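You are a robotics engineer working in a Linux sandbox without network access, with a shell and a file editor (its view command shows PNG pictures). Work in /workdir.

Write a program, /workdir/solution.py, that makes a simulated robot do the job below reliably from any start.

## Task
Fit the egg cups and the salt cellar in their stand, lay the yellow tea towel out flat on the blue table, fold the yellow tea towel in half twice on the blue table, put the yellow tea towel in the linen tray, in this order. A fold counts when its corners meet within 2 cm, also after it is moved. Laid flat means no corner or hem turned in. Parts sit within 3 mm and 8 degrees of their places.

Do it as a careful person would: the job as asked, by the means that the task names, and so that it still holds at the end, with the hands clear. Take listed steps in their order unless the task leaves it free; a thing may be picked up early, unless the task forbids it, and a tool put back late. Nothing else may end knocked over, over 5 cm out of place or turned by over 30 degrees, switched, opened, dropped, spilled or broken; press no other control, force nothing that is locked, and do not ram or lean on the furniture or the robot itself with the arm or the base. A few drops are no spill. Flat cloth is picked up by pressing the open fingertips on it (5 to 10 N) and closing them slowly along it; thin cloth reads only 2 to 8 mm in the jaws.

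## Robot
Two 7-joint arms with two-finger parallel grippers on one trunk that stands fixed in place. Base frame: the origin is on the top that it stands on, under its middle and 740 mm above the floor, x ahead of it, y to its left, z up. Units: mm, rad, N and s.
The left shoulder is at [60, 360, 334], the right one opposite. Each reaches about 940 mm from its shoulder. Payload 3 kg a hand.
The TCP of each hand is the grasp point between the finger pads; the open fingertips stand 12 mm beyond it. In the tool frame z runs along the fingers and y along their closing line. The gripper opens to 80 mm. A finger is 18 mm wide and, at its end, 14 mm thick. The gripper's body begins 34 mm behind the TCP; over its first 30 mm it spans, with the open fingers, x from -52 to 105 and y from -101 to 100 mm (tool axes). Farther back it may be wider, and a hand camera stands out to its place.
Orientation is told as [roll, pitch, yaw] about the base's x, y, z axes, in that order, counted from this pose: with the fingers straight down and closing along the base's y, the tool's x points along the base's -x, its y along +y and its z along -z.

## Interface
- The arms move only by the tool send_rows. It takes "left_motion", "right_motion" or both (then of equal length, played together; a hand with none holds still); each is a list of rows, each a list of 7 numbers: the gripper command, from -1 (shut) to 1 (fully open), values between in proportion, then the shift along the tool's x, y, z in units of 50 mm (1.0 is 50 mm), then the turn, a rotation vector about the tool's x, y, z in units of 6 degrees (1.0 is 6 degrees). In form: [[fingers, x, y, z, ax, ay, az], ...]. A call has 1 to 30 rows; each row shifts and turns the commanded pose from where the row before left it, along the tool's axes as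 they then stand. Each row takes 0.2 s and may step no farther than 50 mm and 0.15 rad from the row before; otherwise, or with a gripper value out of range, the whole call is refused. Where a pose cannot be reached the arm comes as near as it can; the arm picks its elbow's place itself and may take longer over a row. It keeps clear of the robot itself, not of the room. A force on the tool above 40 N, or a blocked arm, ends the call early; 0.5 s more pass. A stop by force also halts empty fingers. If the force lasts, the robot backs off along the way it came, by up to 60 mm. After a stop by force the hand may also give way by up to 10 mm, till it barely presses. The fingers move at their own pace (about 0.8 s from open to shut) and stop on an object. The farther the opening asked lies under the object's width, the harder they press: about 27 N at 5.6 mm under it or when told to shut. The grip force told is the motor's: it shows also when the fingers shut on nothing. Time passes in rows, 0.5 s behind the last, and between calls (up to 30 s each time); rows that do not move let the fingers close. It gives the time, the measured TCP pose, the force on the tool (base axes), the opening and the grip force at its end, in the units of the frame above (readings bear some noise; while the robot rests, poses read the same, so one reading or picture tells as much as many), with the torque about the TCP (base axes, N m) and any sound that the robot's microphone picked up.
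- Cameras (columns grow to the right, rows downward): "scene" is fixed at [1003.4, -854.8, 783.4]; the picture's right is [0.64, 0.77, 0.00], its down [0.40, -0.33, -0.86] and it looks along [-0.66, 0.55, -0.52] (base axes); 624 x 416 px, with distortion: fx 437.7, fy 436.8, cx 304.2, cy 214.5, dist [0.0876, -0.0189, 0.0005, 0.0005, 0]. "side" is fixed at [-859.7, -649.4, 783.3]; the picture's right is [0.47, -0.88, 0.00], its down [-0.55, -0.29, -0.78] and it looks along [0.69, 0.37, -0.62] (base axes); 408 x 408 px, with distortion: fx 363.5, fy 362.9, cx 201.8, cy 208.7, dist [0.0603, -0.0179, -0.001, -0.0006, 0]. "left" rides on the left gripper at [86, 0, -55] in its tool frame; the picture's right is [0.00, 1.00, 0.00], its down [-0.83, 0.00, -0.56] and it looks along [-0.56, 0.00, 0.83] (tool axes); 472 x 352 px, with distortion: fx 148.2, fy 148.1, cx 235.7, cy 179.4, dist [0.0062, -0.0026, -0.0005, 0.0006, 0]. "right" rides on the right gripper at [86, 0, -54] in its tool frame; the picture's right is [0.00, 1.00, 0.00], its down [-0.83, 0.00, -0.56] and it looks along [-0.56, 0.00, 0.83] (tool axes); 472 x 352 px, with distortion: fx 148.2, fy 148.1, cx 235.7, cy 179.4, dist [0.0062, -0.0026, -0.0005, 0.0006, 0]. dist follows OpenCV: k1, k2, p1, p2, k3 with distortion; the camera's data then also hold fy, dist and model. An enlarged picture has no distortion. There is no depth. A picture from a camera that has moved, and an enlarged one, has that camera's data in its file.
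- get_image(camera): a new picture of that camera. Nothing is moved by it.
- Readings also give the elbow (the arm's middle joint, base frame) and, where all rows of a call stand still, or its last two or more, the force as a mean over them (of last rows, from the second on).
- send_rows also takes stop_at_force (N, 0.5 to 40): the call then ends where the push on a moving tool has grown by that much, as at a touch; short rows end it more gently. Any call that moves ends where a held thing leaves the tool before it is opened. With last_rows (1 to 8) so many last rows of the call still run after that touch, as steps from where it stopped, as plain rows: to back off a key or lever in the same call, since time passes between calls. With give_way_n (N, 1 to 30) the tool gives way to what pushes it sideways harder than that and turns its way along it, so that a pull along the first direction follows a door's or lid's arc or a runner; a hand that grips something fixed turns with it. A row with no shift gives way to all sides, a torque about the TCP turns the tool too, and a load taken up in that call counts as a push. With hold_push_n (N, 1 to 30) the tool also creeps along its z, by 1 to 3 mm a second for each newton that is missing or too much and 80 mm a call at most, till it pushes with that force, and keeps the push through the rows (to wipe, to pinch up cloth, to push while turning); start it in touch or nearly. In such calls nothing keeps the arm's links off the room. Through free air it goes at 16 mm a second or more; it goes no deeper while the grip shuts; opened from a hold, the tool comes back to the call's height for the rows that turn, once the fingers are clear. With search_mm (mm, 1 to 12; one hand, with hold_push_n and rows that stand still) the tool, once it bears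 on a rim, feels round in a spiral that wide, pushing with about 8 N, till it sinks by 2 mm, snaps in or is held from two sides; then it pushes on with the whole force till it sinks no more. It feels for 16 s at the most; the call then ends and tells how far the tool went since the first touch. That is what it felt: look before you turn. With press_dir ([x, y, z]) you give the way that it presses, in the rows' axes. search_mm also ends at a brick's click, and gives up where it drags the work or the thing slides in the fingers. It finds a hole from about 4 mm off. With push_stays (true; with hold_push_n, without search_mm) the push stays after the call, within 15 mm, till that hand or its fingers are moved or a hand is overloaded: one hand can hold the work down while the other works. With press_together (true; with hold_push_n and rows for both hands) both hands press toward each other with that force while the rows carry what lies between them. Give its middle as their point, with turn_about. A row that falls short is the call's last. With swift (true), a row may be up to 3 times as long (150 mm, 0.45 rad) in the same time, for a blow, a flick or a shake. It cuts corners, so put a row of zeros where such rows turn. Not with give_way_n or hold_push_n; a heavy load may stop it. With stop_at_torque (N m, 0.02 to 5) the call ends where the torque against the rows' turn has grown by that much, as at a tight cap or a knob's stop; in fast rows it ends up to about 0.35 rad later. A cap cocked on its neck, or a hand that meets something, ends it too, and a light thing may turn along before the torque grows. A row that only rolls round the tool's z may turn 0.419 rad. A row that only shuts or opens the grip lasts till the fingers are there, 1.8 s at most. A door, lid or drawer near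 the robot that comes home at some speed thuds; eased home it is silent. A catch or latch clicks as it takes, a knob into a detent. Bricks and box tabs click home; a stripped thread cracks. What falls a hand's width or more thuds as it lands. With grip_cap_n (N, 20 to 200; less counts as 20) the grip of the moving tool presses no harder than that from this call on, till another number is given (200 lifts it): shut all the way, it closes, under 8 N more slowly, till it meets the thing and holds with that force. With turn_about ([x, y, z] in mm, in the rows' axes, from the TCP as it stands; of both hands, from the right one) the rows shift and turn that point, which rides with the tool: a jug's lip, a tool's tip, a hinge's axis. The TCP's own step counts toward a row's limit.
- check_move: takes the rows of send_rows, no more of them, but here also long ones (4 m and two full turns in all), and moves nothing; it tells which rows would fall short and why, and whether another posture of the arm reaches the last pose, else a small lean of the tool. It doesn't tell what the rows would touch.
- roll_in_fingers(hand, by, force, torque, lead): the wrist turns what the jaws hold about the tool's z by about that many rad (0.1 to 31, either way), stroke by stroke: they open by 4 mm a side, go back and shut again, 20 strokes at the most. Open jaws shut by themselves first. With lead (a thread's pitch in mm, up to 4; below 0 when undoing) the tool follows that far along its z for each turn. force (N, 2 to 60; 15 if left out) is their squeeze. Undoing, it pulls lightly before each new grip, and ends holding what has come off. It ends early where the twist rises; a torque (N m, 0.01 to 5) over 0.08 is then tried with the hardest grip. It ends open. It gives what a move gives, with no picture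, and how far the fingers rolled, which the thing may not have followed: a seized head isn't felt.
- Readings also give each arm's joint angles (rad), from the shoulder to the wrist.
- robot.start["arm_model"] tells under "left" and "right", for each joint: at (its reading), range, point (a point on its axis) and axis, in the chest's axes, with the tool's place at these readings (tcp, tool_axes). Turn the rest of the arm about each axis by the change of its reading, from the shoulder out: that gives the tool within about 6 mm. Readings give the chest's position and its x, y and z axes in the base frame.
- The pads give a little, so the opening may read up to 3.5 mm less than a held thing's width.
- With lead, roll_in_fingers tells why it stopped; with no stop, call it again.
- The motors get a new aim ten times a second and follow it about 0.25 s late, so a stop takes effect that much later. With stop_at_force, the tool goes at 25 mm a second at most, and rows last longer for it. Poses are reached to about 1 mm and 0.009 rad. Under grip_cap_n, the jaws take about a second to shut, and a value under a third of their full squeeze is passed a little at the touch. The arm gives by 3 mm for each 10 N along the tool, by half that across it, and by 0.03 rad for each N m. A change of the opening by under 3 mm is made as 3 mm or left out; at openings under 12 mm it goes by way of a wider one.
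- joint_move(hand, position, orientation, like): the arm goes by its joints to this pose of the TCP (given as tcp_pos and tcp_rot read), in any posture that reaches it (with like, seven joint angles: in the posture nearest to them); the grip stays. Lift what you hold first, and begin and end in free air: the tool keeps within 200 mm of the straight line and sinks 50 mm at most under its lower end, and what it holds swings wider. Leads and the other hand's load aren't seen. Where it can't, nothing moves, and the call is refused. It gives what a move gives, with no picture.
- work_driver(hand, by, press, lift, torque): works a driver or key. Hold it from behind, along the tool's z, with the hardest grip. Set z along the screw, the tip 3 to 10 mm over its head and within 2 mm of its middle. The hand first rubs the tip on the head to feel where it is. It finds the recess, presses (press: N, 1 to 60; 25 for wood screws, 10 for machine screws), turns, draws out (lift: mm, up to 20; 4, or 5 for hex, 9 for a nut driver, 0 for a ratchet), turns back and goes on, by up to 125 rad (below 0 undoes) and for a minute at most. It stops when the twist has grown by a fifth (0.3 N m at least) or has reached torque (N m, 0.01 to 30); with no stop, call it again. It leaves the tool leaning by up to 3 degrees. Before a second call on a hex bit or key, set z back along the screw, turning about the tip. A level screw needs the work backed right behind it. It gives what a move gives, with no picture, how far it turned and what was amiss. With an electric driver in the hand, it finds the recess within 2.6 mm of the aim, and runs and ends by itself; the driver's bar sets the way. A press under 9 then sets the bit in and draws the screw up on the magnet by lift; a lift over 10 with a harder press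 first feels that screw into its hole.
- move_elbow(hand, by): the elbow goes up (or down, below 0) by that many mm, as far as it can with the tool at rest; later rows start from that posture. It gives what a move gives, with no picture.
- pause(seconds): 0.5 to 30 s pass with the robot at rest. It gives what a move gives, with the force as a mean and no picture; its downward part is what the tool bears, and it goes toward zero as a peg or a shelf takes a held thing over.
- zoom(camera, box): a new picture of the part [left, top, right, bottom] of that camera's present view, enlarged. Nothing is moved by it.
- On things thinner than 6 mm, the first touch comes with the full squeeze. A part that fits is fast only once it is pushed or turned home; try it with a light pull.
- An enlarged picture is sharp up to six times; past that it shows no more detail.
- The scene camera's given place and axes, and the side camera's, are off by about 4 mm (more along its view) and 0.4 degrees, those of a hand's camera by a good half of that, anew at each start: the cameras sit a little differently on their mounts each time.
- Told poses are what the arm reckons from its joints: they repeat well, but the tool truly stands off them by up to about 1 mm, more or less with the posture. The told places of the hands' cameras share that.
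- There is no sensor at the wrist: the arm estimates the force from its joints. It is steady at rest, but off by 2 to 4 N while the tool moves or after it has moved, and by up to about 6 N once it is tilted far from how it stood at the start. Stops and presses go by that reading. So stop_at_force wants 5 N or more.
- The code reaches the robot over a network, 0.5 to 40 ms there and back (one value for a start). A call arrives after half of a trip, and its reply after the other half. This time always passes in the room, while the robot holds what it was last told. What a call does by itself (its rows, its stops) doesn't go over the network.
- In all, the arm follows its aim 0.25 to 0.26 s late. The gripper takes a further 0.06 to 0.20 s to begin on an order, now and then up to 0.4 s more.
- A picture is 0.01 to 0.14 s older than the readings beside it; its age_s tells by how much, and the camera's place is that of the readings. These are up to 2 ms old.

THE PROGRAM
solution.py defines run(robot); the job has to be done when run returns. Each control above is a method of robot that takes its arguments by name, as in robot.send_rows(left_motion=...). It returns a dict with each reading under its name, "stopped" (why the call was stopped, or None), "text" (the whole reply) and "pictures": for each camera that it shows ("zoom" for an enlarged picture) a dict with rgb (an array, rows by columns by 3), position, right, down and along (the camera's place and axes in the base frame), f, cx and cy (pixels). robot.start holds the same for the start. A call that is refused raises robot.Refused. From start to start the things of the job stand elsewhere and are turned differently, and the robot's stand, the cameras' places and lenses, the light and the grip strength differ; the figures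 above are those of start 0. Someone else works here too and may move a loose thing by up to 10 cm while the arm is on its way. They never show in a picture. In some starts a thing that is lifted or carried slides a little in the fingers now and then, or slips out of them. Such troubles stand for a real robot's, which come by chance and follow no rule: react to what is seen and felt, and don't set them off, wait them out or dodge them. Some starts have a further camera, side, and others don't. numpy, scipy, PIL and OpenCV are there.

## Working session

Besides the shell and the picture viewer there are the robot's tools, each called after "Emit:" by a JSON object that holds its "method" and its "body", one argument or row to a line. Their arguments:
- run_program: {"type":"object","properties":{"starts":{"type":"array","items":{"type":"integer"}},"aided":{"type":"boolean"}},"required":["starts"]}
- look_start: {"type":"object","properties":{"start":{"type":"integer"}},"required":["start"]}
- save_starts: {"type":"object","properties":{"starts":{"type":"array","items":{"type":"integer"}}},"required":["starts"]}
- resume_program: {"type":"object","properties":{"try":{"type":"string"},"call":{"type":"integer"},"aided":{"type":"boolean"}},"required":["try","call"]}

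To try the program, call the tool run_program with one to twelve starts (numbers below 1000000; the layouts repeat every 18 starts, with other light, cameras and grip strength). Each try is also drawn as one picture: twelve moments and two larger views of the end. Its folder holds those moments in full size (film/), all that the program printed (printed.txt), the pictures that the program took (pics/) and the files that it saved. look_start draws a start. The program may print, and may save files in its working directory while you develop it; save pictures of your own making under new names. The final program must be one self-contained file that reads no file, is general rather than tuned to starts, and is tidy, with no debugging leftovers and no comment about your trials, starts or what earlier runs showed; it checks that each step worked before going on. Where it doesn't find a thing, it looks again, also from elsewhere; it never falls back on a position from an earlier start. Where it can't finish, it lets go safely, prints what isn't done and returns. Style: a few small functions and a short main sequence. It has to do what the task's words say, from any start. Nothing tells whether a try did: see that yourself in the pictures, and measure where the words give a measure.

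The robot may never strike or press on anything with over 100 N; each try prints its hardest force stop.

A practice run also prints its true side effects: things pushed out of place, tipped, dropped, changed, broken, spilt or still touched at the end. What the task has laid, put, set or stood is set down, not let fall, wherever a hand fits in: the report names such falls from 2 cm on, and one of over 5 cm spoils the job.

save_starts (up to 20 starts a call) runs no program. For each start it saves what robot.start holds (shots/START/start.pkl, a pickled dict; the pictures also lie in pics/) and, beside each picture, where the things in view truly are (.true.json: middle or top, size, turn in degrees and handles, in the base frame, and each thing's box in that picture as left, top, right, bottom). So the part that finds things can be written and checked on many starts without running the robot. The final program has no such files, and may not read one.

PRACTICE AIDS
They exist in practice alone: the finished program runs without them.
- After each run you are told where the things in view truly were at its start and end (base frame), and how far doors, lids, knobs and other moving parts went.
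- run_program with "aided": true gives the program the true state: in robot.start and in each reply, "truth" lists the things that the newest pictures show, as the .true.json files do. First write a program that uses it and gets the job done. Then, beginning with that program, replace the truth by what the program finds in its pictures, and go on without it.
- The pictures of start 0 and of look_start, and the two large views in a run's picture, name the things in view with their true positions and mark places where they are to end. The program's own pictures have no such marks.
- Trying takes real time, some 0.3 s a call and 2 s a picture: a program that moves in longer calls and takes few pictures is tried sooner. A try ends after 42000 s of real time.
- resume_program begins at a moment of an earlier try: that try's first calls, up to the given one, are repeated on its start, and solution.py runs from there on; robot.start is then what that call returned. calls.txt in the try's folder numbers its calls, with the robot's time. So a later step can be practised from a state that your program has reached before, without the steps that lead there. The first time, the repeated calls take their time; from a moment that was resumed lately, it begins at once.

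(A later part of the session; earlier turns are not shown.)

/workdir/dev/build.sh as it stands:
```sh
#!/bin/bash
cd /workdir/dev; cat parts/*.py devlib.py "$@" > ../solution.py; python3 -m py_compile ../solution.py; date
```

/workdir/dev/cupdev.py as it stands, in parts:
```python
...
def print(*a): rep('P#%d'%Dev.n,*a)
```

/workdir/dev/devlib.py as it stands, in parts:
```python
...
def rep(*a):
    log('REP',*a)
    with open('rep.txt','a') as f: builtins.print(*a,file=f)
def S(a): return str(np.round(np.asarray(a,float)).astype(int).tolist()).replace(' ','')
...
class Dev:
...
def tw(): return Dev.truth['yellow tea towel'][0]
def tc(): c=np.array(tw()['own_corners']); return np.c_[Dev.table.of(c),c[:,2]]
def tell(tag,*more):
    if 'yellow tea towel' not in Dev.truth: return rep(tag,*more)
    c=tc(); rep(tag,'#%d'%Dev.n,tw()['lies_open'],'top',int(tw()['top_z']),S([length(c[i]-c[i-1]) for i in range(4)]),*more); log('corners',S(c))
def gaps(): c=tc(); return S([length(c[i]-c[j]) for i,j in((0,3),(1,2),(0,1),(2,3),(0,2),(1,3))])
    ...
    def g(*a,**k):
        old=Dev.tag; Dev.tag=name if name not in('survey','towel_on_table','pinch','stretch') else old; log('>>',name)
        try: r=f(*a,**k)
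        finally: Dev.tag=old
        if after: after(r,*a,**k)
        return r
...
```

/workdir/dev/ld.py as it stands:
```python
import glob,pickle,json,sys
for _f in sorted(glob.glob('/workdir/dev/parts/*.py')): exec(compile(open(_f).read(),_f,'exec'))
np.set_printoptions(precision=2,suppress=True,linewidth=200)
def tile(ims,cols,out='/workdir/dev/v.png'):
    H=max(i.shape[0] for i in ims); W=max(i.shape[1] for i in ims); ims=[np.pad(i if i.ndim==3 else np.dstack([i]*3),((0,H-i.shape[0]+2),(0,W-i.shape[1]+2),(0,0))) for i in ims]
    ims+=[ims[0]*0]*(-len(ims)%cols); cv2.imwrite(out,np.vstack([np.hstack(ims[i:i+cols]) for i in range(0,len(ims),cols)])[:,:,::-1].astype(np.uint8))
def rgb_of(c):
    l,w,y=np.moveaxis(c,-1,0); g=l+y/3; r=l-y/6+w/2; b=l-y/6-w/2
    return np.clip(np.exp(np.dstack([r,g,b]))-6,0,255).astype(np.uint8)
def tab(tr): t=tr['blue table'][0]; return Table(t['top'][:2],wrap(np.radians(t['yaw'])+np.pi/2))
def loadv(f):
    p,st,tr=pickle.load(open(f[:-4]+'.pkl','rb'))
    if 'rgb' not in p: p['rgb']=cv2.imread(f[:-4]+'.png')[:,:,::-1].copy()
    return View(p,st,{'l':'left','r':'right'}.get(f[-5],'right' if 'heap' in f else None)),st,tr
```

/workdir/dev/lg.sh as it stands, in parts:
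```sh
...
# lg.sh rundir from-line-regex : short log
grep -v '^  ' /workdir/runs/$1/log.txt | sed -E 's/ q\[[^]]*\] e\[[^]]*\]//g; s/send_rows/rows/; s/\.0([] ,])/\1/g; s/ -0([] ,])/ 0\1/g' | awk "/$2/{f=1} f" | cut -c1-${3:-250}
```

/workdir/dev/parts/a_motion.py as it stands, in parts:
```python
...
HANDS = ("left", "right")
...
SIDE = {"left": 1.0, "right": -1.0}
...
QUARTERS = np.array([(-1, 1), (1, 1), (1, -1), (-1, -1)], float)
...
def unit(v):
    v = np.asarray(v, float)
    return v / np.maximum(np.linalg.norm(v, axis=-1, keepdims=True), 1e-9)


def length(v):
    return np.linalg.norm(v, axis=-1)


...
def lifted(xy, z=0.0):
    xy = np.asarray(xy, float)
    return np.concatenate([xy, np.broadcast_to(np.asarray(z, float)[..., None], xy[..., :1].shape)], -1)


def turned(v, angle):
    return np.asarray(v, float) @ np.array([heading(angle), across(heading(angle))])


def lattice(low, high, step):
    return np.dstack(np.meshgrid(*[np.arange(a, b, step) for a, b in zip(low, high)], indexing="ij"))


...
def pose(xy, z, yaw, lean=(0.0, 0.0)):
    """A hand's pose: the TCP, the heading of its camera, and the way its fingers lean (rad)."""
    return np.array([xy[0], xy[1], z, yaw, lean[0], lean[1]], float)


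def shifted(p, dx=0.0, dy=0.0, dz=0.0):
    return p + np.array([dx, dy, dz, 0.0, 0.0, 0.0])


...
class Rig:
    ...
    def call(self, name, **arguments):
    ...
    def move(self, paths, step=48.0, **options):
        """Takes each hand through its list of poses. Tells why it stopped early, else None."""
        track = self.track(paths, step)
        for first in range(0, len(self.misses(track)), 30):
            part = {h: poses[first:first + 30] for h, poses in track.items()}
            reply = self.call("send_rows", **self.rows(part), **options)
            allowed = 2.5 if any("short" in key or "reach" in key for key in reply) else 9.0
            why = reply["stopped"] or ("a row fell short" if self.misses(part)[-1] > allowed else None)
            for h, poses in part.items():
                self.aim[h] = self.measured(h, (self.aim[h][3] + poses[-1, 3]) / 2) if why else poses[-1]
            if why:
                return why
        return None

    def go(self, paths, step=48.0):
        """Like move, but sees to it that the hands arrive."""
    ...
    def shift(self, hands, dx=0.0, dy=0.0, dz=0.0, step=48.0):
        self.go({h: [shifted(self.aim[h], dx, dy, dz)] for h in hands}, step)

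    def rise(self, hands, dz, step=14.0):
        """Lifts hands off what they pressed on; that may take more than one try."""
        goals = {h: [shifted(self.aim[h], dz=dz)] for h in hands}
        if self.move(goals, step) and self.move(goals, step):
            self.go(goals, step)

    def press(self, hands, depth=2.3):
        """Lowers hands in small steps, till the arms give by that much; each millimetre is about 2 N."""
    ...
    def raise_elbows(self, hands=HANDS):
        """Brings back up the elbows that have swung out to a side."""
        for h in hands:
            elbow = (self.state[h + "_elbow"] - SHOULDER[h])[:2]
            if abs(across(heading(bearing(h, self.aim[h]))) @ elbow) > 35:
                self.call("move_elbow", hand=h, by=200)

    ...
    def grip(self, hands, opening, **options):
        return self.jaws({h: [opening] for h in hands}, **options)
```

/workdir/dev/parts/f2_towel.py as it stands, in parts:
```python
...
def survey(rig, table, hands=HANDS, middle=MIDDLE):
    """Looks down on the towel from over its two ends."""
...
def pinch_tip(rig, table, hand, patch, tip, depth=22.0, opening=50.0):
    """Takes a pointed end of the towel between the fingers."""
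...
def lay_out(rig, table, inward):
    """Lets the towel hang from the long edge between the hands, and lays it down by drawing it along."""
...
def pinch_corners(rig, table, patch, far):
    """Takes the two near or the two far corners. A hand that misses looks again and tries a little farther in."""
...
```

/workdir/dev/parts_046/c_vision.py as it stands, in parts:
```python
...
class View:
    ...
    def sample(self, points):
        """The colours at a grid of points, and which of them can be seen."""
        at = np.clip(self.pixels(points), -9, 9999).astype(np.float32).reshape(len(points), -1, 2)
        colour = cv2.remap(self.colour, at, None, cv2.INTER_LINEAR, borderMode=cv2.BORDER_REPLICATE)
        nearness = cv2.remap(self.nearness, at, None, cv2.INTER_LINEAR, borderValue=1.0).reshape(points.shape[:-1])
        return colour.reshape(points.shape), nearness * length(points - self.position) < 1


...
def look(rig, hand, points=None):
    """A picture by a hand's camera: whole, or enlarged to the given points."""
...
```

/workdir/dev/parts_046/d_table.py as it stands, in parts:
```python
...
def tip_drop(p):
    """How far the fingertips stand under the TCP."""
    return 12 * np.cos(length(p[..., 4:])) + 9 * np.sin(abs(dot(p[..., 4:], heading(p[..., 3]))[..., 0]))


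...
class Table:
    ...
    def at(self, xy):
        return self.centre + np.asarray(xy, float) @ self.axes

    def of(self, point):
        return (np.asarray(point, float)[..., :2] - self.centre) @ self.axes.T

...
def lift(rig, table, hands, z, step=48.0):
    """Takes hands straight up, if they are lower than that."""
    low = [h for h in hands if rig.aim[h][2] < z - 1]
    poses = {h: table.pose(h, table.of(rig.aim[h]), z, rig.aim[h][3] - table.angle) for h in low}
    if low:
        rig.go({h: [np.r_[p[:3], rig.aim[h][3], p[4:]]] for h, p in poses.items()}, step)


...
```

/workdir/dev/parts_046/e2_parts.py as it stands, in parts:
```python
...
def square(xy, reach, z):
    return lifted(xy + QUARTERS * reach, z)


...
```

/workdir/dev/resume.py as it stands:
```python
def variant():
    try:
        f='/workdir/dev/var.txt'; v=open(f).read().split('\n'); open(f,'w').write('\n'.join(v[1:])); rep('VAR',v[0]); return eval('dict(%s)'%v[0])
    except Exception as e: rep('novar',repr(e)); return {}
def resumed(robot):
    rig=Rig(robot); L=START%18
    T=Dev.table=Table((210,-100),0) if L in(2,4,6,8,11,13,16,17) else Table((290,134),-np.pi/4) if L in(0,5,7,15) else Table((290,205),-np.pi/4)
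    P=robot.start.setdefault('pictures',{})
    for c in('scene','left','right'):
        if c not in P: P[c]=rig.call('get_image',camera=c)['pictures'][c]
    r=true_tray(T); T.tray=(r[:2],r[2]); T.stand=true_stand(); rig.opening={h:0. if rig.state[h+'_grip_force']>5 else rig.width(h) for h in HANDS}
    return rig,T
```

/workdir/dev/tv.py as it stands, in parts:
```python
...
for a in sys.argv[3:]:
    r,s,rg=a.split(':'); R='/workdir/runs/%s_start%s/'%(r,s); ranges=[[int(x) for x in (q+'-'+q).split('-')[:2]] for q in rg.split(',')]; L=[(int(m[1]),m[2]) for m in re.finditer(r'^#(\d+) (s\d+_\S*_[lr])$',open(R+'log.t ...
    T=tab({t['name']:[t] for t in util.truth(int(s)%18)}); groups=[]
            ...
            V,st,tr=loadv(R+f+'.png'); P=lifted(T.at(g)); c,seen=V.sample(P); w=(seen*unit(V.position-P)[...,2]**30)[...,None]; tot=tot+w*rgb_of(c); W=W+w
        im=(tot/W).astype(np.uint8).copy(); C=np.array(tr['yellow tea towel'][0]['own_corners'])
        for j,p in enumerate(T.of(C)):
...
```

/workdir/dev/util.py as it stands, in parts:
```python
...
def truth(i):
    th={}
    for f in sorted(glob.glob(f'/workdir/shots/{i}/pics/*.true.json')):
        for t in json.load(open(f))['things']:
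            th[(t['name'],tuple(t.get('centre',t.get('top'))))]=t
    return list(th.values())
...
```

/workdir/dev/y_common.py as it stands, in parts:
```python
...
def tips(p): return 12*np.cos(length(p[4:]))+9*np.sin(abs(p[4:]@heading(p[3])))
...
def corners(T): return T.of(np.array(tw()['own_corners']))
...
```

View /workdir/dev/v.png

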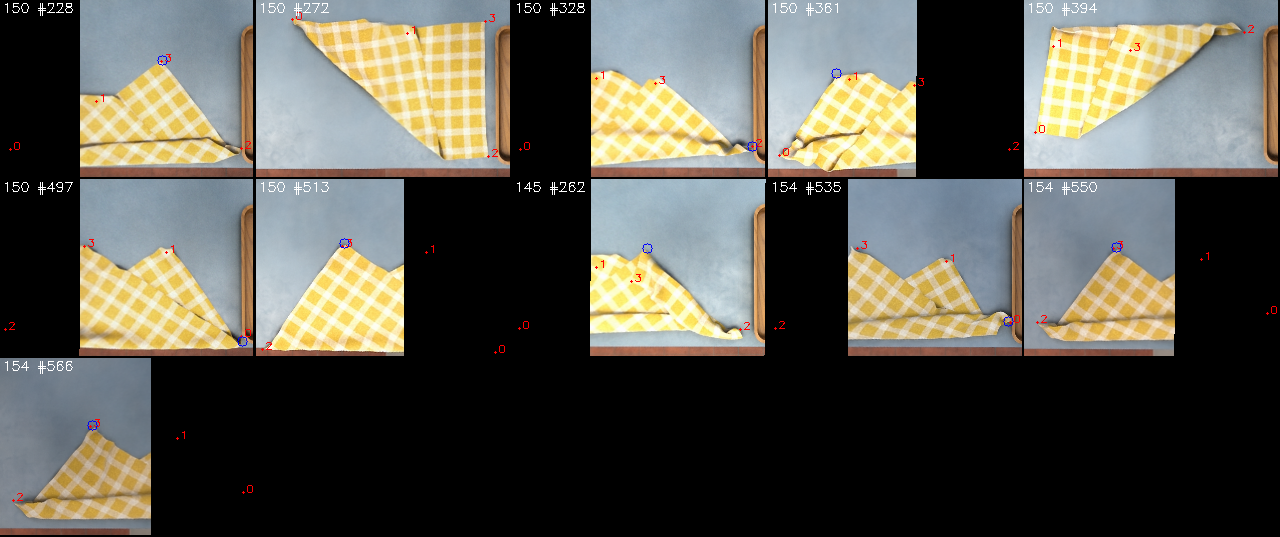

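```bash
cd /workdir/dev && for s in 148 150 154 145; do grep -B1 'its limit' ../runs/051_start$s/log.txt | grep -E '^#' | sed -E 's/ q\[[^]]*\] e\[[^]]*\]//g; s/send_rows//; s/\.0([] ,])/\1/g; s/ -0([] ,])/ 0\1/g; s/stopped in //; s/the force on the tool//; s/, over its limit.*//' | cut -c1-190 ; done | head -44; grep -h 'its limit' ../runs/051_start148/log.txt | head -1 | sed 's/.*stopped in/stopped in/'; cat e32.py | head -14
```

```text
#225  t 299.4 l [146.8 210.6 14.3 -28.1 -0.4 -0.3] F[-2,-2,1] w43.3/0 
#226  t 300.9 l [146.3 211.3 15.9 -28.3 -0.4 -0.3] F[-2,-1,1] w26.6/0 row 3 (left hand):  passed its limit at 59 N (the readings
#238  t 314.4 l [153.8 212.6 14.7 -26.7 -0.1 -0.1] F[-2,-4,4] w44.1/0 
#239  t 315.1 l [154.6 212.3 14.8 -26.7 0 -0.3] F[-1,-3,2] w36.1/0 row 1 (left hand):  passed its limit at 51 N (the readings
#240  t 315.7 l [154.3 212.3 14.7 -26.7 -0.2 -0.1] F[-2,-1,1] w25.8/0.2 row 1 (left hand):  passed its limit at 50 N (the readings
#252  t 329.5 l [157.2 211.2 14.5 -30.5 -0.1 -0.1] F[-1,-2,2] w44.1/0 
#253  t 330.6 l [157.3 211 14.1 -30.5 -0.2 0] F[-3,-1,13] w44.1/0 row 1 (left hand):  passed its limit at 47 N (the readings
#265  t 351 l [159.1 206 14.5 -23.7 -0.1 0] F[-3,-2,0] w43.7/0 
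#266  t 352.8 l [159.2 205.8 14.5 -23.7 -0.1 0] F[0,-2,0] w43.7/0 row 1 (left hand):  passed its limit at 57 N (the readings
#481  t 674.1 l [72.8 319.9 16.8 -91.3 1.5 14.3] F[-2,0,8] w49.8/0.1 r [62.5 -146.6 16 88.8 0.9 -25.8] F[-3,-5,16] w49.8/0.1 
#482  t 674.9 l [72.1 319.9 17 -91.4 1 14.4] F[-1,0,2] w43.7/0.1 r [62.9 -145.2 17.1 88.8 0.9 -25.7] F[-1,-2,1] w43.7/0.1 row 1 (left hand):  passed its limit at 55 N (the readings
#483  t 675.5 l [71.7 319.9 17.4 -91.4 1 14.2] F[-2,-1,2] w15.2/0 r [62.7 -145.2 17.9 88.8 1 -25.7] F[-1,-2,2] w33.8/0.1 row 1 (right hand):  passed its limit at 71 N (the reading
#484  t 676.1 l [72.7 319.3 17.8 -91.5 1 14.3] F[-2,-2,1] w1.9/40.3 r [63.1 -145.2 16.1 88.7 1.2 -25.6] F[-2,-1,12] w14.1/0 row 1 (right hand):  passed its limit at 63 N (the reading
#497  t 696 l [23.6 336.6 17 -89.9 -0.3 31.2] F[-2,-1,4] w30.0/0 r [25 -134.4 16.5 90 0.4 -33.1] F[-3,2,30] w30.0/0.2 
#498  t 697.3 l [23.9 335.5 16.6 -89.8 -0.1 31.2] F[-2,-4,10] w30.0/0.1 r [25.2 -133.9 16.5 90 0.5 -33.1] F[-1,3,22] w30.4/0.1 row 1 (right hand):  passed its limit at 52 N (the reading
#542  t 758.7 l [59.6 317.6 16.7 -89 0.8 17.5] F[-2,0,9] w49.4/0.1 r [68 -156.2 16.2 91 2.3 -27.9] F[0,-1,2] w49.8/0.1 
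#543  t 760 l [59.2 317.6 17.3 -89.2 0.3 17.3] F[-2,0,1] w49.4/0 r [68 -156.1 16.4 91 2.2 -27.9] F[0,-2,2] w49.8/0 row 1 (left hand):  passed its limit at 57 N (the readings
#558  t 798.5 l [24.4 337.4 16.9 -90.2 -0.1 32.2] F[0,-2,4] w30.4/0 r [24.6 -137.7 16.9 90.1 0.1 -34.4] F[0,-2,4] w30.4/0 
#559  t 799.5 l [30.1 337.5 16.9 -90.2 -0.1 32.2] F[0,-3,4] w30.4/0.1 r [31.2 -137 16.6 90.1 0.3 -34.5] F[0,-1,12] w30.4/0.2 row 3 (left hand):  passed its limit at 50 N (the readings
#602  t 863.5 l [56.9 322 16.6 -89.3 0.9 19.9] F[-3,0,10] w50.2/0 r [61.6 -154 16.1 90.6 1.8 -29.3] F[-2,-1,12] w49.8/0 
#603  t 864.4 l [56.7 321.6 17.1 -89.5 0.4 19.8] F[-1,0,-1] w50.2/0.1 r [61.7 -153.5 16.4 90.6 1.6 -29.3] F[1,-1,1] w49.4/0 row 1 (left hand):  passed its limit at 71 N (the readings
#604  t 865 l [56.7 321.6 16.6 -89.6 0.2 19.7] F[-2,0,0] w49.8/0 r [61.5 -153.2 16.4 90.6 1.8 -29.3] F[0,-1,2] w43.3/0.1 row 1 (left hand):  passed its limit at 57 N (the readings
#173  t 211 r [37.4 -827.7 12.5 -105.9 0 -0.1] F[-1,0,5] w56.1/0 
#174  t 214.5 r [36.5 -825.8 12.4 -106 0 -0.1] F[0,0,2] w3.4/17.3 row 7 (right hand):  passed its limit at 40 N (the reading
#234  t 317.4 l [127.9 188.9 14.3 -7.6 -0.1 0] F[1,0,2] w43.5/0.1 
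#235  t 320.3 l [128 188.4 14.7 -7.6 -0.1 0.1] F[0,0,1] w9.9/0.1 row 6 (left hand):  passed its limit at 53 N (the readings
#248  t 335.6 l [130.5 188.9 14.2 -10.2 0 0] F[0,-1,3] w44.0/0.1 
#249  t 336.4 l [131 188.7 14 -10.2 0.1 0] F[-1,-1,4] w37.7/0.9 row 1 (left hand):  passed its limit at 52 N (the readings
#262  t 356.6 l [25.7 326.5 17.3 -89.7 0.3 28.9] F[-1,-2,1] w30.0/0 r [25.6 -126.4 17.2 89.9 -0.3 -31] F[-1,0,1] w29.5/0 
#263  t 357.2 l [25.8 326.3 17.5 -89.7 0.5 28.9] F[0,-1,1] w30.0/0.4 r [25.4 -126.2 17.5 89.8 -0.7 -31] F[-1,-1,1] w29.5/0 row 1 (left hand):  passed its limit at 62 N (the readings
#312  t 418.3 r [174.4 -3.2 12.4 106.6 0 0] F[-3,-3,8] w49.1/0.1 
#313  t 420.5 r [173.7 -3.3 12.3 106.9 0 0] F[1,-1,0] w31.4/0 row 3 (right hand):  passed its limit at 45 N (the reading
#386  t 554.9 l [24.4 316.7 15 -90 -0.2 26.1] F[-2,1,7] w29.5/0 r [23.5 -116.5 17.4 89.7 -0.3 -28.5] F[-1,-1,3] w30.1/0.1 
#387  t 555.8 l [25.4 316.7 15.2 -90 -0.4 26.1] F[0,-1,0] w29.5/0.2 r [25 -116.1 17.2 89.8 -0.1 -28.9] F[0,1,5] w30.2/0.2 row 2 (right hand):  passed its limit at 54 N (the reading
#458  t 669.6 l [172.7 312.9 14.3 -58.8 0.2 0.3] F[-2,-1,3] w49.7/0.1 
#459  t 671.5 l [173.5 313.1 15.2 -58.9 0 0] F[-1,-2,1] w49.7/0.2 row 1 (left hand):  passed its limit at 56 N (the readings
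#186  t 269.9 r [-4.4 -727.8 14.6 -127.8 1.9 2] F[6,-2,35] w55.6/0.3 
#187  t 270.8 r [-4.7 -727.9 15.1 -127.7 2.3 1.6] F[2,0,3] w55.4/0 row 1 (right hand):  passed its limit at 48 N (the reading
#371  t 586.8 l [-4.9 101 14.3 0.1 0.1 -0.1] F[0,0,5] w57.4/0 r [317 100.3 14.1 180.1 0.1 -0.1] F[0,-1,6] w57.4/0 
#372  t 588.7 l [-4.7 101.3 14.3 0.1 0.2 0.1] F[1,1,3] w43.6/0.1 r [316.8 100.2 14.3 180.2 0.2 -0.1] F[0,-2,3] w43.6/0 row 2 (left hand):  passed its limit at 50 N (the readings
#381  t 598.2 l [-0.4 100.3 14.3 0 0 0.2] F[0,1,3] w57.8/0.2 
#382  t 599.2 l [-0.9 100.4 15.5 0 0 0] F[-1,0,1] w57.8/0.1 row 1 (left hand):  passed its limit at 74 N (the readings
#383  t 599.8 l [-0.2 100.7 14.3 0.1 0 0] F[0,0,2] w47.7/0 row 1 (left hand):  passed its limit at 50 N (the readings
#199  t 333 r [30 -786.2 14 -124.5 0 -0.2] F[5,1,26] w56.0/0.6 
stopped in row 3 (left hand): the force on the tool passed its limit at 59 N (the readings
def press(rig, hands, depth=2.3):
    def lag(h): return rig.measured(h)[2] - rig.aim[h][2]
    free = {h: min(lag(h), 1.0) for h in hands}
    for _ in range(12):
        steps = {h: np.clip(depth - lag(h) + free[h], 0, 1.5) for h in hands}
        if max(steps.values()) < 0.4: return
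        rig.move({h: [shifted(rig.aim[h], dz=-step)] for h, step in steps.items()})
def show(rig,T,tag):
    Dev.tag=tag; p=survey(rig,T); c=tc(); rep(tag,S([c[np.argmin(length(c[:,:2]-x)),2] for x in p.corners]),S(length(p.tips-p.corners))); return p
def stroke(rig,T,p,far,a,b,gap,depth=None,back=False):
    ks=dict(zip(HANDS,[1,2] if far else [0,3])); P={}; W={}
    for h,k in ks.items():
        way=turned(unit(QUARTERS[k]),p.turn); pt=p.corners[k]-a*way
        P[h]=T.pose(h,pt,15,wrap(angle_of(way),rig.aim[h][3]-T.angle,np.pi)); P[h][2]=tip_drop(P[h])+gap; W[h]=way@T.axes; rig.opening[h]=0.
```

```bash
cd /workdir/dev && cat util.py | head -25; python3 - <<'E'
from ld import *
import util
for L in range(18):
    tr=util.truth(L); T=tab({t['name']:[t] for t in tr})
    P=[T.of(t['centre']) for t in tr if t['name'] in('banded egg cup','blue salt cellar')]
    st=[T.of(t['centre']) for t in tr if t['name']=='egg cup stand']; ty=[T.of(t['top']) for t in tr if t['name']=='linen tray inside']
    print(L,'stand',np.round(st[0]).astype(int),'tray',np.round(ty[0]).astype(int),'parts',[tuple(np.round(p).astype(int).tolist()) for p in P])
E
```

```text
import pickle, numpy as np, cv2, json, glob
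def load(i): return pickle.load(open(f'/workdir/shots/{i}/start.pkl','rb'))
def truth(i):
    th={}
    for f in sorted(glob.glob(f'/workdir/shots/{i}/pics/*.true.json')):
        for t in json.load(open(f))['things']:
            th[(t['name'],tuple(t.get('centre',t.get('top'))))]=t
    return list(th.values())
def project(p,X):
    X=np.asarray(X,float)-np.asarray(p['position'])
    z=X@np.asarray(p['along']); z=np.where(z>1,z,np.nan)
    x=X@np.asarray(p['right'])/z; y=X@np.asarray(p['down'])/z
    d=p.get('dist')
    if d is not None:
        r2=x*x+y*y; r2=np.where(r2>6,np.nan,r2); k=1+d[0]*r2+d[1]*r2*r2+d[4]*r2**3
        x,y=x*k+2*d[2]*x*y+d[3]*(r2+2*x*x),y*k+d[2]*(r2+2*y*y)+2*d[3]*x*y
    return np.stack([p['f']*x+p['cx'],p.get('fy',p['f'])*y+p['cy']],-1)
def ortho(p,x0,x1,y0,y1,res,z=0):
    # picture: up = +x, left = +y
    xs=np.arange(x1,x0,-res); ys=np.arange(y1,y0,-res)
    X,Y=np.meshgrid(xs,ys,indexing='ij')
    uv=np.nan_to_num(project(p,np.stack([X,Y,X*0+z],-1)),nan=-99).astype(np.float32)
    return cv2.remap(p['rgb'],uv[...,0],uv[...,1],cv2.INTER_LINEAR)
def loadpic(f):
    p=json.load(open(f[:-4]+'.json')); p['rgb']=cv2.imread(f)[:,:,::-1].copy(); return p
0 stand [ 279 -371] tray [ 49 371] parts [(9, -194), (136, -275), (-5, -344), (76, -393), (224, -88)]
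1 stand [ 222 -417] tray [ 82 371] parts [(80, -301), (171, -218), (-99, -470), (173, -301), (176, -132)]
2 stand [ 264 -402] tray [151 465] parts [(116, -432), (321, -219), (-11, -273), (180, -282), (-42, -347)]
3 stand [ 265 -398] tray [ 54 371] parts [(57, -354), (305, -157), (77, -470), (-107, -219), (262, -57)]
4 stand [ 238 -440] tray [152 309] parts [(150, -205), (205, -303), (-2, -434), (87, -340), (339, -306)]
5 stand [ 266 -342] tray [127 363] parts [(-32, -490), (122, -362), (206, -204), (4, -402), (-74, -122)]
6 stand [ 263 -343] tray [141 440] parts [(180, -197), (112, -405), (236, -478), (-43, -497), (282, -42)]
7 stand [ 235 -309] tray [ 76 397] parts [(-12, -421), (78, -301), (193, -127), (93, -392), (266, -91)]
8 stand [ 272 -336] tray [105 303] parts [(316, -79), (136, -261), (123, -568), (153, -468), (128, -366)]
9 stand [ 285 -375] tray [160 453] parts [(-83, -473), (59, -477), (145, -360), (2, -269), (189, -180)]
10 stand [ 230 -414] tray [124 390] parts [(-42, -520), (114, -402), (299, -104), (128, -268), (206, -201)]
11 stand [ 252 -438] tray [132 400] parts [(46, -385), (234, -292), (-7, -482), (138, -282), (210, -137)]
12 stand [ 293 -392] tray [110 305] parts [(30, -392), (153, -268), (122, -402), (-51, -240), (221, -254)]
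13 stand [ 300 -409] tray [156 341] parts [(-35, -493), (252, -160), (25, -293), (153, -216), (122, -359)]
14 stand [ 234 -414] tray [ 71 366] parts [(166, -169), (69, -353), (251, -104), (89, -242), (250, -283)]
15 stand [ 287 -373] tray [ 62 425] parts [(199, -204), (166, -327), (63, -418), (34, -277), (125, -202)]
16 stand [ 251 -403] tray [ 98 364] parts [(101, -371), (201, -174), (213, -254), (73, -512), (23, -383)]
17 stand [ 266 -364] tray [162 380] parts [(296, -239), (157, -521), (104, -290), (97, -413), (227, -188)]
```

```bash
cd /workdir/dev && cat > iron.py <<'E'
def show(rig,T,tag):
    Dev.tag=tag; p=survey(rig,T); c=tc(); k=[np.argmin(length(c[:,:2]-x)) for x in p.corners]
    rep(tag,'#%d'%Dev.n,'z',S(c[k,2]),'off',S(length(c[k,:2]-p.corners)),'tip',S(length(p.tips-p.corners)),S([length(c[k[i]]-c[k[i-1]]) for i in range(4)]),'top',int(tw()['top_z'])); return p
def stroke(rig,T,p,far,a=55,b=14,gap=3.2,step=8.,hands=HANDS):
    ks=dict(zip(HANDS,[1,2] if far else [0,3])); P={}; Q={}
    for h in hands:
        k=ks[h]; way=turned(unit(QUARTERS[k]),p.turn)
        for D,pt in((P,p.corners[k]-a*way),(Q,p.corners[k]+b*way)):
            D[h]=T.pose(h,pt,15,-SIDE[h]*np.pi/2); D[h][2]=tip_drop(D[h])+gap
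        rig.opening[h]=0.
    rig.go({h:[shifted(x,dz=90)] for h,x in P.items()}); rig.raise_elbows(hands)
    rig.go({h:[shifted(x,dz=22)] for h,x in P.items()},step=20.)
    rig.move({h:[x] for h,x in P.items()},step=6.)
    rig.move({h:[x] for h,x in Q.items()},step=step)
    rig.rise(hands,40); rig.opening.update(dict.fromkeys(hands,40.))
def plain_release(rig,T,way):
    rig.grip(HANDS,30.); rig.rise(HANDS,35)
_smooth=smooth_out
E
cat > e34.py <<'E'
@guarded
def run(robot):
    global smooth_out
    rig,T=resumed(robot); V=variant()
    p=show(rig,T,'begin')
    for i in range(V['n']):
        smooth_out=_smooth if V.get('smooth') else plain_release
        pinch_corners(rig,T,p,V['far']); lay_out(rig,T,True)
        p=show(rig,T,'laid')
        stroke(rig,T,p,False,**V['s']); p=show(rig,T,'ironed')
E
./build.sh cupdev.py clothdev.py resume.py iron.py e34.py; printf 'n=3,far=True,s=dict(gap=3.2)\nn=3,far=False,s=dict(gap=3.2)\n' > var.txt
```

```text
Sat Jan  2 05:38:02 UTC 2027
```

Emit:
{"method": "resume_program", "body": {
  "try": "029_start115",
  "call": 309,
  "aided": true
}}

```text
start 115: the program ran to its end; ended at 677 s after 110 calls; force stops 2, the hardest at 67 N; side effects: none; picture: runs/052_start115/film.png
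truly, at the start (base frame, mm): egg cup stand middle [238.0, -251.0, 8.0], turned -89.0 degrees; banded egg cup middle [-16.0, -155.0, 26.0], turned 48.0 degrees; banded egg cup middle [132.0, -134.0, 26.0], turned 50.0 degrees; banded egg cup middle [337.0, -92.0, 26.0], turned -60.0 degrees; banded egg cup middle [78.0, -209.0, 26.0], turned -65.0 degrees; blue salt cellar middle [414.0, -118.0, 35.0], turned 86.0 degrees; yellow tea towel middle [-417.0, -422.0, 23.0], its own corners [[-261.0, -449.0, 1.0], [-377.0, -443.0, 1.0], [-454.0, -329.0, 24.0], [-500.0, -543.0, 1.0]], 25% lying open; linen tray inside top [625.0, 361.0, 5.0], turned -117.0 degrees
truly, at the end (base frame, mm): egg cup stand middle [241.0, -248.0, 8.0], turned -89.0 degrees; banded egg cup middle [279.0, -207.0, 34.0], turned 3.0 degrees; banded egg cup middle [202.0, -289.0, 34.0], turned 171.0 degrees; banded egg cup middle [281.0, -288.0, 34.0], turned -150.0 degrees; banded egg cup middle [199.0, -208.0, 34.0], turned -50.0 degrees; blue salt cellar middle [241.0, -248.0, 43.0], turned 116.0 degrees; yellow tea towel middle [478.0, 92.0, 1.0], its own corners [[178.0, 29.0, 17.0], [420.0, -215.0, 1.0], [784.0, 153.0, 1.0], [530.0, 395.0, 15.0]], 100% lying open; blue table top [290.0, 134.0, 0.0], turned -135.0 degrees; linen tray inside top [499.0, 579.0, 5.0], turned -141.0 degrees
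```

Emit:
{"method": "resume_program", "body": {
  "try": "029_start115",
  "call": 309,
  "aided": true
}}

```text
start 115: the program ran to its end; ended at 803 s after 199 calls; force stops 2, the hardest at 64 N; side effects: none; picture: runs/053_start115/film.png
truly, at the start (base frame, mm): egg cup stand middle [238.0, -251.0, 8.0], turned -89.0 degrees; banded egg cup middle [-16.0, -155.0, 26.0], turned 48.0 degrees; banded egg cup middle [132.0, -134.0, 26.0], turned 50.0 degrees; banded egg cup middle [337.0, -92.0, 26.0], turned -60.0 degrees; banded egg cup middle [78.0, -209.0, 26.0], turned -65.0 degrees; blue salt cellar middle [414.0, -118.0, 35.0], turned 86.0 degrees; yellow tea towel middle [-417.0, -422.0, 23.0], its own corners [[-261.0, -449.0, 1.0], [-377.0, -443.0, 1.0], [-454.0, -329.0, 24.0], [-500.0, -543.0, 1.0]], 25% lying open; linen tray inside top [625.0, 361.0, 5.0], turned -117.0 degrees
truly, at the end (base frame, mm): egg cup stand middle [241.0, -248.0, 8.0], turned -89.0 degrees; banded egg cup middle [279.0, -207.0, 34.0], turned 3.0 degrees; banded egg cup middle [202.0, -289.0, 34.0], turned 171.0 degrees; banded egg cup middle [281.0, -288.0, 34.0], turned -150.0 degrees; banded egg cup middle [199.0, -208.0, 34.0], turned -50.0 degrees; blue salt cellar middle [241.0, -248.0, 43.0], turned 116.0 degrees; yellow tea towel middle [469.0, 194.0, 3.0], its own corners [[491.0, -95.0, 1.0], [184.0, 68.0, 5.0], [628.0, 315.0, 1.0], [709.0, 370.0, 2.0]], 71% lying open; blue table top [290.0, 134.0, 0.0], turned -135.0 degrees; linen tray inside top [483.0, 579.0, 5.0], turned -138.0 degrees
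```

```bash
cd /workdir/dev && cat ../runs/052_start115/rep.txt ../runs/053_start115/rep.txt | cut -c1-170; cat > cv.py <<'E'
from ld import *
# cv.py cols run:start:lo:hi:corners ... : close views of corners (0 near left,1 far left,2 far right,3 near right)
import re,util
ims=[]
for a in sys.argv[2:]:
    r,s,lo,hi,ks=a.split(':'); R=f'/workdir/runs/{r}_start{s}/'; T=tab({t['name']:[t] for t in util.truth(int(s)%18)})
    L=[(int(m[1]),m[2]) for m in re.finditer(r'^#(\d+) (s\d+_\S*_[lr])$',open(R+'log.txt').read(),re.M) if int(lo)<=int(m[1])<=int(hi)]
    for k in map(int,ks):
      for n,f in L:
        if (k<2)!=(f[-1]=='l') or 'tray' in f: continue
        v,st,tr=loadv(R+f+'.png')
        if tr['yellow tea towel'][0]['lies_open']<.8: continue
        C=np.array(tr['yellow tea towel'][0]['own_corners']); c=T.of(C); j=np.argmax((c-c.mean(0))@QUARTERS[k])
        m=c[j]+unit(c.mean(0)-c[j])*15; g=lattice(m-55,m+55,.8); col,seen=v.sample(lifted(T.at(g),3.)); im=np.ascontiguousarray(rgb_of(col)); cv2.circle(im,tuple(((c[j]-g[0,0])/.8)[::-1].astype(int).tolist()),2,(255,0,0),-1)
        cv2.putText(im,f'{n} k{k} z{C[j,2]:.0f}',(2,12),0,.4,(0,0,0)); ims.append(im)
print(len(ims)); tile(ims,int(sys.argv[1]))
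E
python3 cv.py 7 052:115:0:999:03 053:115:0:999:03
```

```text
VAR n=3,far=True,s=dict(gap=3.2)
sv #6 0.97 top 11 [501,349,506,339] A1.01 [507,346,508,349] mis3 tip11 err [6,11,3,6]
begin #6 z [8,2,1,1] off [6,11,3,6] tip [6,11,0,2] [506,339,501,349] top 11
pinch pinch_corners l2.3/30 r2.0/31
span 496
!40 N  #23 lay_out
sv #30 0.9 top 24 [477,304,511,274] A0.92 [513,310,512,318] mis20 tip15 err [54,5,1,15]
laid #30 z [2,1,1,5] off [54,5,1,15] tip [15,6,3,6] [477,274,511,304] top 24
sv #41 0.89 top 16 [507,302,508,284] A0.92 [512,313,513,319] mis19 tip11 err [29,6,1,18]
ironed #41 z [3,1,1,2] off [29,6,1,18] tip [11,5,3,6] [507,284,508,302] top 16
!67 N  #48 pinch_corners
pinch pinch_corners l2.0/28 r2.6/21
span 496
sv #67 0.88 top 29 [514,303,502,285] A0.92 [503,308,516,321] mis21 tip8 err [20,6,3,17]
laid #67 z [18,3,1,3] off [20,6,3,17] tip [9,7,8,6] [502,285,514,303] top 29
sv #77 0.88 top 19 [508,299,499,312] A0.89 [498,294,509,319] mis28 tip15 err [25,7,2,19]
ironed #77 z [1,3,1,2] off [25,7,2,19] tip [16,8,5,7] [499,312,508,299] top 19
pinch pinch_corners l2.6/31 r2.6/14
span 496
sv #101 0.9 top 20 [503,312,518,311] A0.93 [506,321,516,320] mis15 tip13 err [9,4,2,8]
laid #101 z [5,1,1,7] off [9,4,2,8] tip [5,7,3,13] [503,311,518,312] top 20
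sv #110 1.0 top 17 [508,344,518,351] A1.03 [494,354,517,355] mis9 tip23 err [10,3,3,10]
ironed #110 z [15,1,1,17] off [10,3,3,10] tip [24,7,5,5] [508,351,518,344] top 17
VAR n=3,far=False,s=dict(gap=3.2)
sv #6 0.97 top 11 [501,349,506,339] A1.01 [507,346,508,349] mis3 tip11 err [6,11,3,6]
begin #6 z [8,2,1,1] off [6,11,3,6] tip [6,11,0,2] [506,339,501,349] top 11
!50 N  #10 pinch_corners
!64 N  #23 pinch_corners
pinch pinch_corners l0.0/21 r2.6/30
pinch pinch_corners l6.3/30
span 496
sv #50 0.96 top 35 [514,342,504,304] A1.00 [512,320,515,352] mis16 tip17 err [20,4,3,8]
laid #50 z [18,3,1,3] off [20,4,3,8] tip [18,7,4,7] [504,304,514,342] top 35
sv #59 0.96 top 33 [511,347,509,307] A0.98 [521,285,513,351] mis35 tip21 err [32,6,3,8]
ironed #59 z [16,2,1,1] off [32,6,3,8] tip [22,8,3,5] [509,307,511,347] top 33
pinch pinch_corners l0.0/24 r2.6/22
pinch pinch_corners l0.0/24
pinch pinch_corners l0.0/23
pinch pinch_corners l2.3/25
span 496
sv #126 0.84 top 20 [512,342,509,187] A0.88 [521,259,514,338] mis49 tip13 err [76,6,4,7]
laid #126 z [1,3,1,1] off [76,6,4,7] tip [14,8,4,1] [509,187,512,342] top 20
sv #135 0.83 top 31 [514,350,506,175] A0.84 [536,199,515,334] mis81 tip12 err [46,11,9,10]
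ironed #135 z [1,3,1,1] off [46,11,9,10] tip [12,13,8,6] [506,175,514,350] top 31
pinch pinch_corners l0.0/0 r2.6/22
pinch pinch_corners l0.0/23
pinch pinch_corners l2.3/30
span 496
sv #189 0.72 top 25 [513,345,507,96] A0.75 [533,186,511,327]  tip20 err [159,15,10,12]
laid #189 z [1,2,1,1] off [159,15,10,12] tip [21,16,9,9] [507,96,513,345] top 25
sv #199 0.71 top 26 [514,348,508,98] A0.72 [562,124,511,324]  tip19 err [107,20,16,13]
ironed #199 z [2,2,1,5] off [107,20,16,13] tip [16,20,12,14] [606,0,514,348] top 26
34
```

View /workdir/dev/v.png

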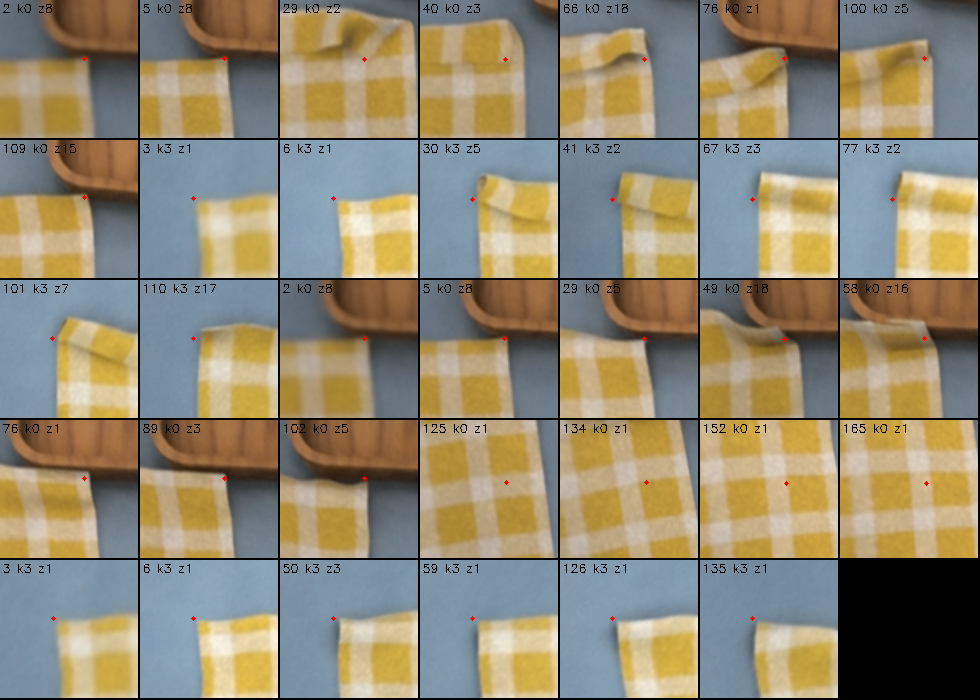

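```bash
cd /workdir/dev && cat > e35.py <<'E'
def zs(rig,T,tag,p0):
    lift(rig,T,HANDS,130); Dev.tag=tag
    for h,k in zip(HANDS,(1,2)): look(rig,h,square(T.at(p0.corners[k]),70,5))
    c=tc(); k=[np.argmin(length(c[:,:2]-x)) for x in p0.corners]; rep(tag,'#%d'%Dev.n,S(c[k[1]]),S(c[k[2]]),S([length(c[k[i]]-c[k[i-1]]) for i in range(1,4)]),'top',int(tw()['top_z'])); return c[k]
def rub(rig,T,c,p0,a,b,depth,wait=0):
    W={h:unit(QUARTERS[k]) for h,k in zip(HANDS,(1,2))}; P={}
    for h,k in zip(HANDS,(1,2)):
        P[h]=T.pose(h,c[k,:2]-a*W[h],15,-SIDE[h]*np.pi/2); P[h][2]=tip_drop(P[h])+4; rig.opening[h]=0.
    rig.go({h:[shifted(x,dz=60),shifted(x,dz=22)] for h,x in P.items()},step=25.); rig.move({h:[x] for h,x in P.items()},step=8.)
    rig.move({h:[shifted(x,*(a+b)*W[h]@T.axes)] for h,x in P.items()},step=8.)
    rig.press(HANDS,depth)
    if wait: rig.call('pause',seconds=wait)
    rig.rise(HANDS,40)
@guarded
def run(robot):
    rig,T=resumed(robot); V=variant()
    p=show(rig,T,'begin')
    for h,k in zip(HANDS,(1,2)): rep('ok',pinch_tip(rig,T,h,p,p.tips[k],V['d'],50.))
    rig.call('pause',seconds=V['hold']); rig.shift(HANDS,0,0,-25); rig.grip(HANDS,40.); c=zs(rig,T,'released',p)
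    rig.call('pause',seconds=30); c=zs(rig,T,'waited',p)
    rub(rig,T,c,p,25,8,2.); c=zs(rig,T,'rubbed',p)
    rub(rig,T,c,p,25,0,2.,25); c=zs(rig,T,'pressed25',p)
    rig.call('pause',seconds=30); c=zs(rig,T,'waited',p)
    rub(rig,T,c,p,25,8,4.); c=zs(rig,T,'rubbed',p)
E
./build.sh cupdev.py clothdev.py resume.py iron.py e35.py; printf 'd=22,hold=25\nd=14,hold=25\n' > var.txt
```

```text
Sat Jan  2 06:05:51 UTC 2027
```

Emit:
{"method": "resume_program", "body": {
  "try": "029_start115",
  "call": 309,
  "aided": true
}}

```text
start 115: the program ran to its end; ended at 668 s after 74 calls; force stops 1, the hardest at 52 N; side effects: none; picture: runs/054_start115/film.png
truly, at the start (base frame, mm): egg cup stand middle [238.0, -251.0, 8.0], turned -89.0 degrees; banded egg cup middle [-16.0, -155.0, 26.0], turned 48.0 degrees; banded egg cup middle [132.0, -134.0, 26.0], turned 50.0 degrees; banded egg cup middle [337.0, -92.0, 26.0], turned -60.0 degrees; banded egg cup middle [78.0, -209.0, 26.0], turned -65.0 degrees; blue salt cellar middle [414.0, -118.0, 35.0], turned 86.0 degrees; yellow tea towel middle [-417.0, -422.0, 23.0], its own corners [[-261.0, -449.0, 1.0], [-377.0, -443.0, 1.0], [-454.0, -329.0, 24.0], [-500.0, -543.0, 1.0]], 25% lying open; linen tray inside top [625.0, 361.0, 5.0], turned -117.0 degrees
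truly, at the end (base frame, mm): egg cup stand middle [241.0, -248.0, 8.0], turned -89.0 degrees; banded egg cup middle [279.0, -207.0, 34.0], turned 3.0 degrees; banded egg cup middle [202.0, -289.0, 34.0], turned 171.0 degrees; banded egg cup middle [281.0, -288.0, 34.0], turned -150.0 degrees; banded egg cup middle [199.0, -208.0, 34.0], turned -50.0 degrees; blue salt cellar middle [241.0, -248.0, 43.0], turned 116.0 degrees; yellow tea towel middle [505.0, 63.0, 1.0], its own corners [[448.0, -240.0, 1.0], [208.0, -12.0, 1.0], [557.0, 366.0, 5.0], [809.0, 118.0, 4.0]], 95% lying open; blue table top [290.0, 134.0, 0.0], turned -135.0 degrees; linen tray inside top [513.0, 547.0, 5.0], turned -138.0 degrees
```

Emit:
{"method": "resume_program", "body": {
  "try": "029_start115",
  "call": 309,
  "aided": true
}}

```text
start 115: the program ran to its end; ended at 701 s after 82 calls; force stops 0; side effects: none; picture: runs/055_start115/film.png
truly, at the start (base frame, mm): egg cup stand middle [238.0, -251.0, 8.0], turned -89.0 degrees; banded egg cup middle [-16.0, -155.0, 26.0], turned 48.0 degrees; banded egg cup middle [132.0, -134.0, 26.0], turned 50.0 degrees; banded egg cup middle [337.0, -92.0, 26.0], turned -60.0 degrees; banded egg cup middle [78.0, -209.0, 26.0], turned -65.0 degrees; blue salt cellar middle [414.0, -118.0, 35.0], turned 86.0 degrees; yellow tea towel middle [-417.0, -422.0, 23.0], its own corners [[-261.0, -449.0, 1.0], [-377.0, -443.0, 1.0], [-454.0, -329.0, 24.0], [-500.0, -543.0, 1.0]], 25% lying open; linen tray inside top [625.0, 361.0, 5.0], turned -117.0 degrees
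truly, at the end (base frame, mm): egg cup stand middle [241.0, -248.0, 8.0], turned -89.0 degrees; banded egg cup middle [279.0, -207.0, 34.0], turned 3.0 degrees; banded egg cup middle [202.0, -289.0, 34.0], turned 171.0 degrees; banded egg cup middle [281.0, -288.0, 34.0], turned -150.0 degrees; banded egg cup middle [199.0, -208.0, 34.0], turned -50.0 degrees; blue salt cellar middle [241.0, -248.0, 43.0], turned 116.0 degrees; yellow tea towel middle [508.0, 58.0, 2.0], its own corners [[477.0, -239.0, 12.0], [214.0, -18.0, 1.0], [556.0, 361.0, 5.0], [807.0, 115.0, 3.0]], 96% lying open; blue table top [290.0, 134.0, 0.0], turned -135.0 degrees; linen tray inside top [513.0, 547.0, 5.0], turned -138.0 degrees
```

```bash
cd /workdir/dev && cat ../runs/054_start115/rep.txt ../runs/055_start115/rep.txt | cut -c1-170; python3 cv.py 8 054:115:3:999:12 055:115:3:999:12
```

```text
VAR d=22,hold=25
sv #6 0.97 top 11 [501,349,506,339] A1.01 [507,346,508,349] mis3 tip11 err [6,11,3,6]
begin #6 z [8,2,1,1] off [6,11,3,6] tip [6,11,0,2] [506,339,501,349] top 11
pinch pinch_tip l0.0/0
ok False
pinch pinch_tip r2.6/21
ok True
released #34 [372,352,2] [368,-151,1] [347,503,323] top 17
waited #37 [372,352,2] [368,-151,1] [347,503,323] top 17
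rubbed #47 [378,356,4] [376,-153,1] [354,508,331] top 17
!52 N  #55 rubbed
pressed25 #59 [379,356,4] [376,-153,1] [354,509,331] top 16
waited #62 [379,356,4] [376,-153,1] [354,509,331] top 16
rubbed #74 [378,356,4] [376,-153,1] [354,508,331] top 16
VAR d=14,hold=25
sv #6 0.97 top 11 [501,349,506,339] A1.01 [507,346,507,349] mis3 tip11 err [6,11,3,6]
begin #6 z [8,2,1,1] off [6,11,3,6] tip [6,11,0,3] [506,339,501,349] top 11
pinch pinch_tip l1.0/0
ok False
pinch pinch_tip r2.6/22
ok True
released #35 [374,351,3] [378,-151,13] [347,503,327] top 23
waited #38 [374,351,3] [378,-151,13] [347,503,327] top 23
rubbed #49 [379,352,3] [390,-139,13] [352,491,340] top 19
pressed25 #60 [379,352,3] [390,-141,9] [351,493,339] top 19
waited #63 [379,352,3] [390,-141,9] [351,493,339] top 19
rubbed #82 [379,352,3] [396,-132,12] [351,484,344] top 20
30
```

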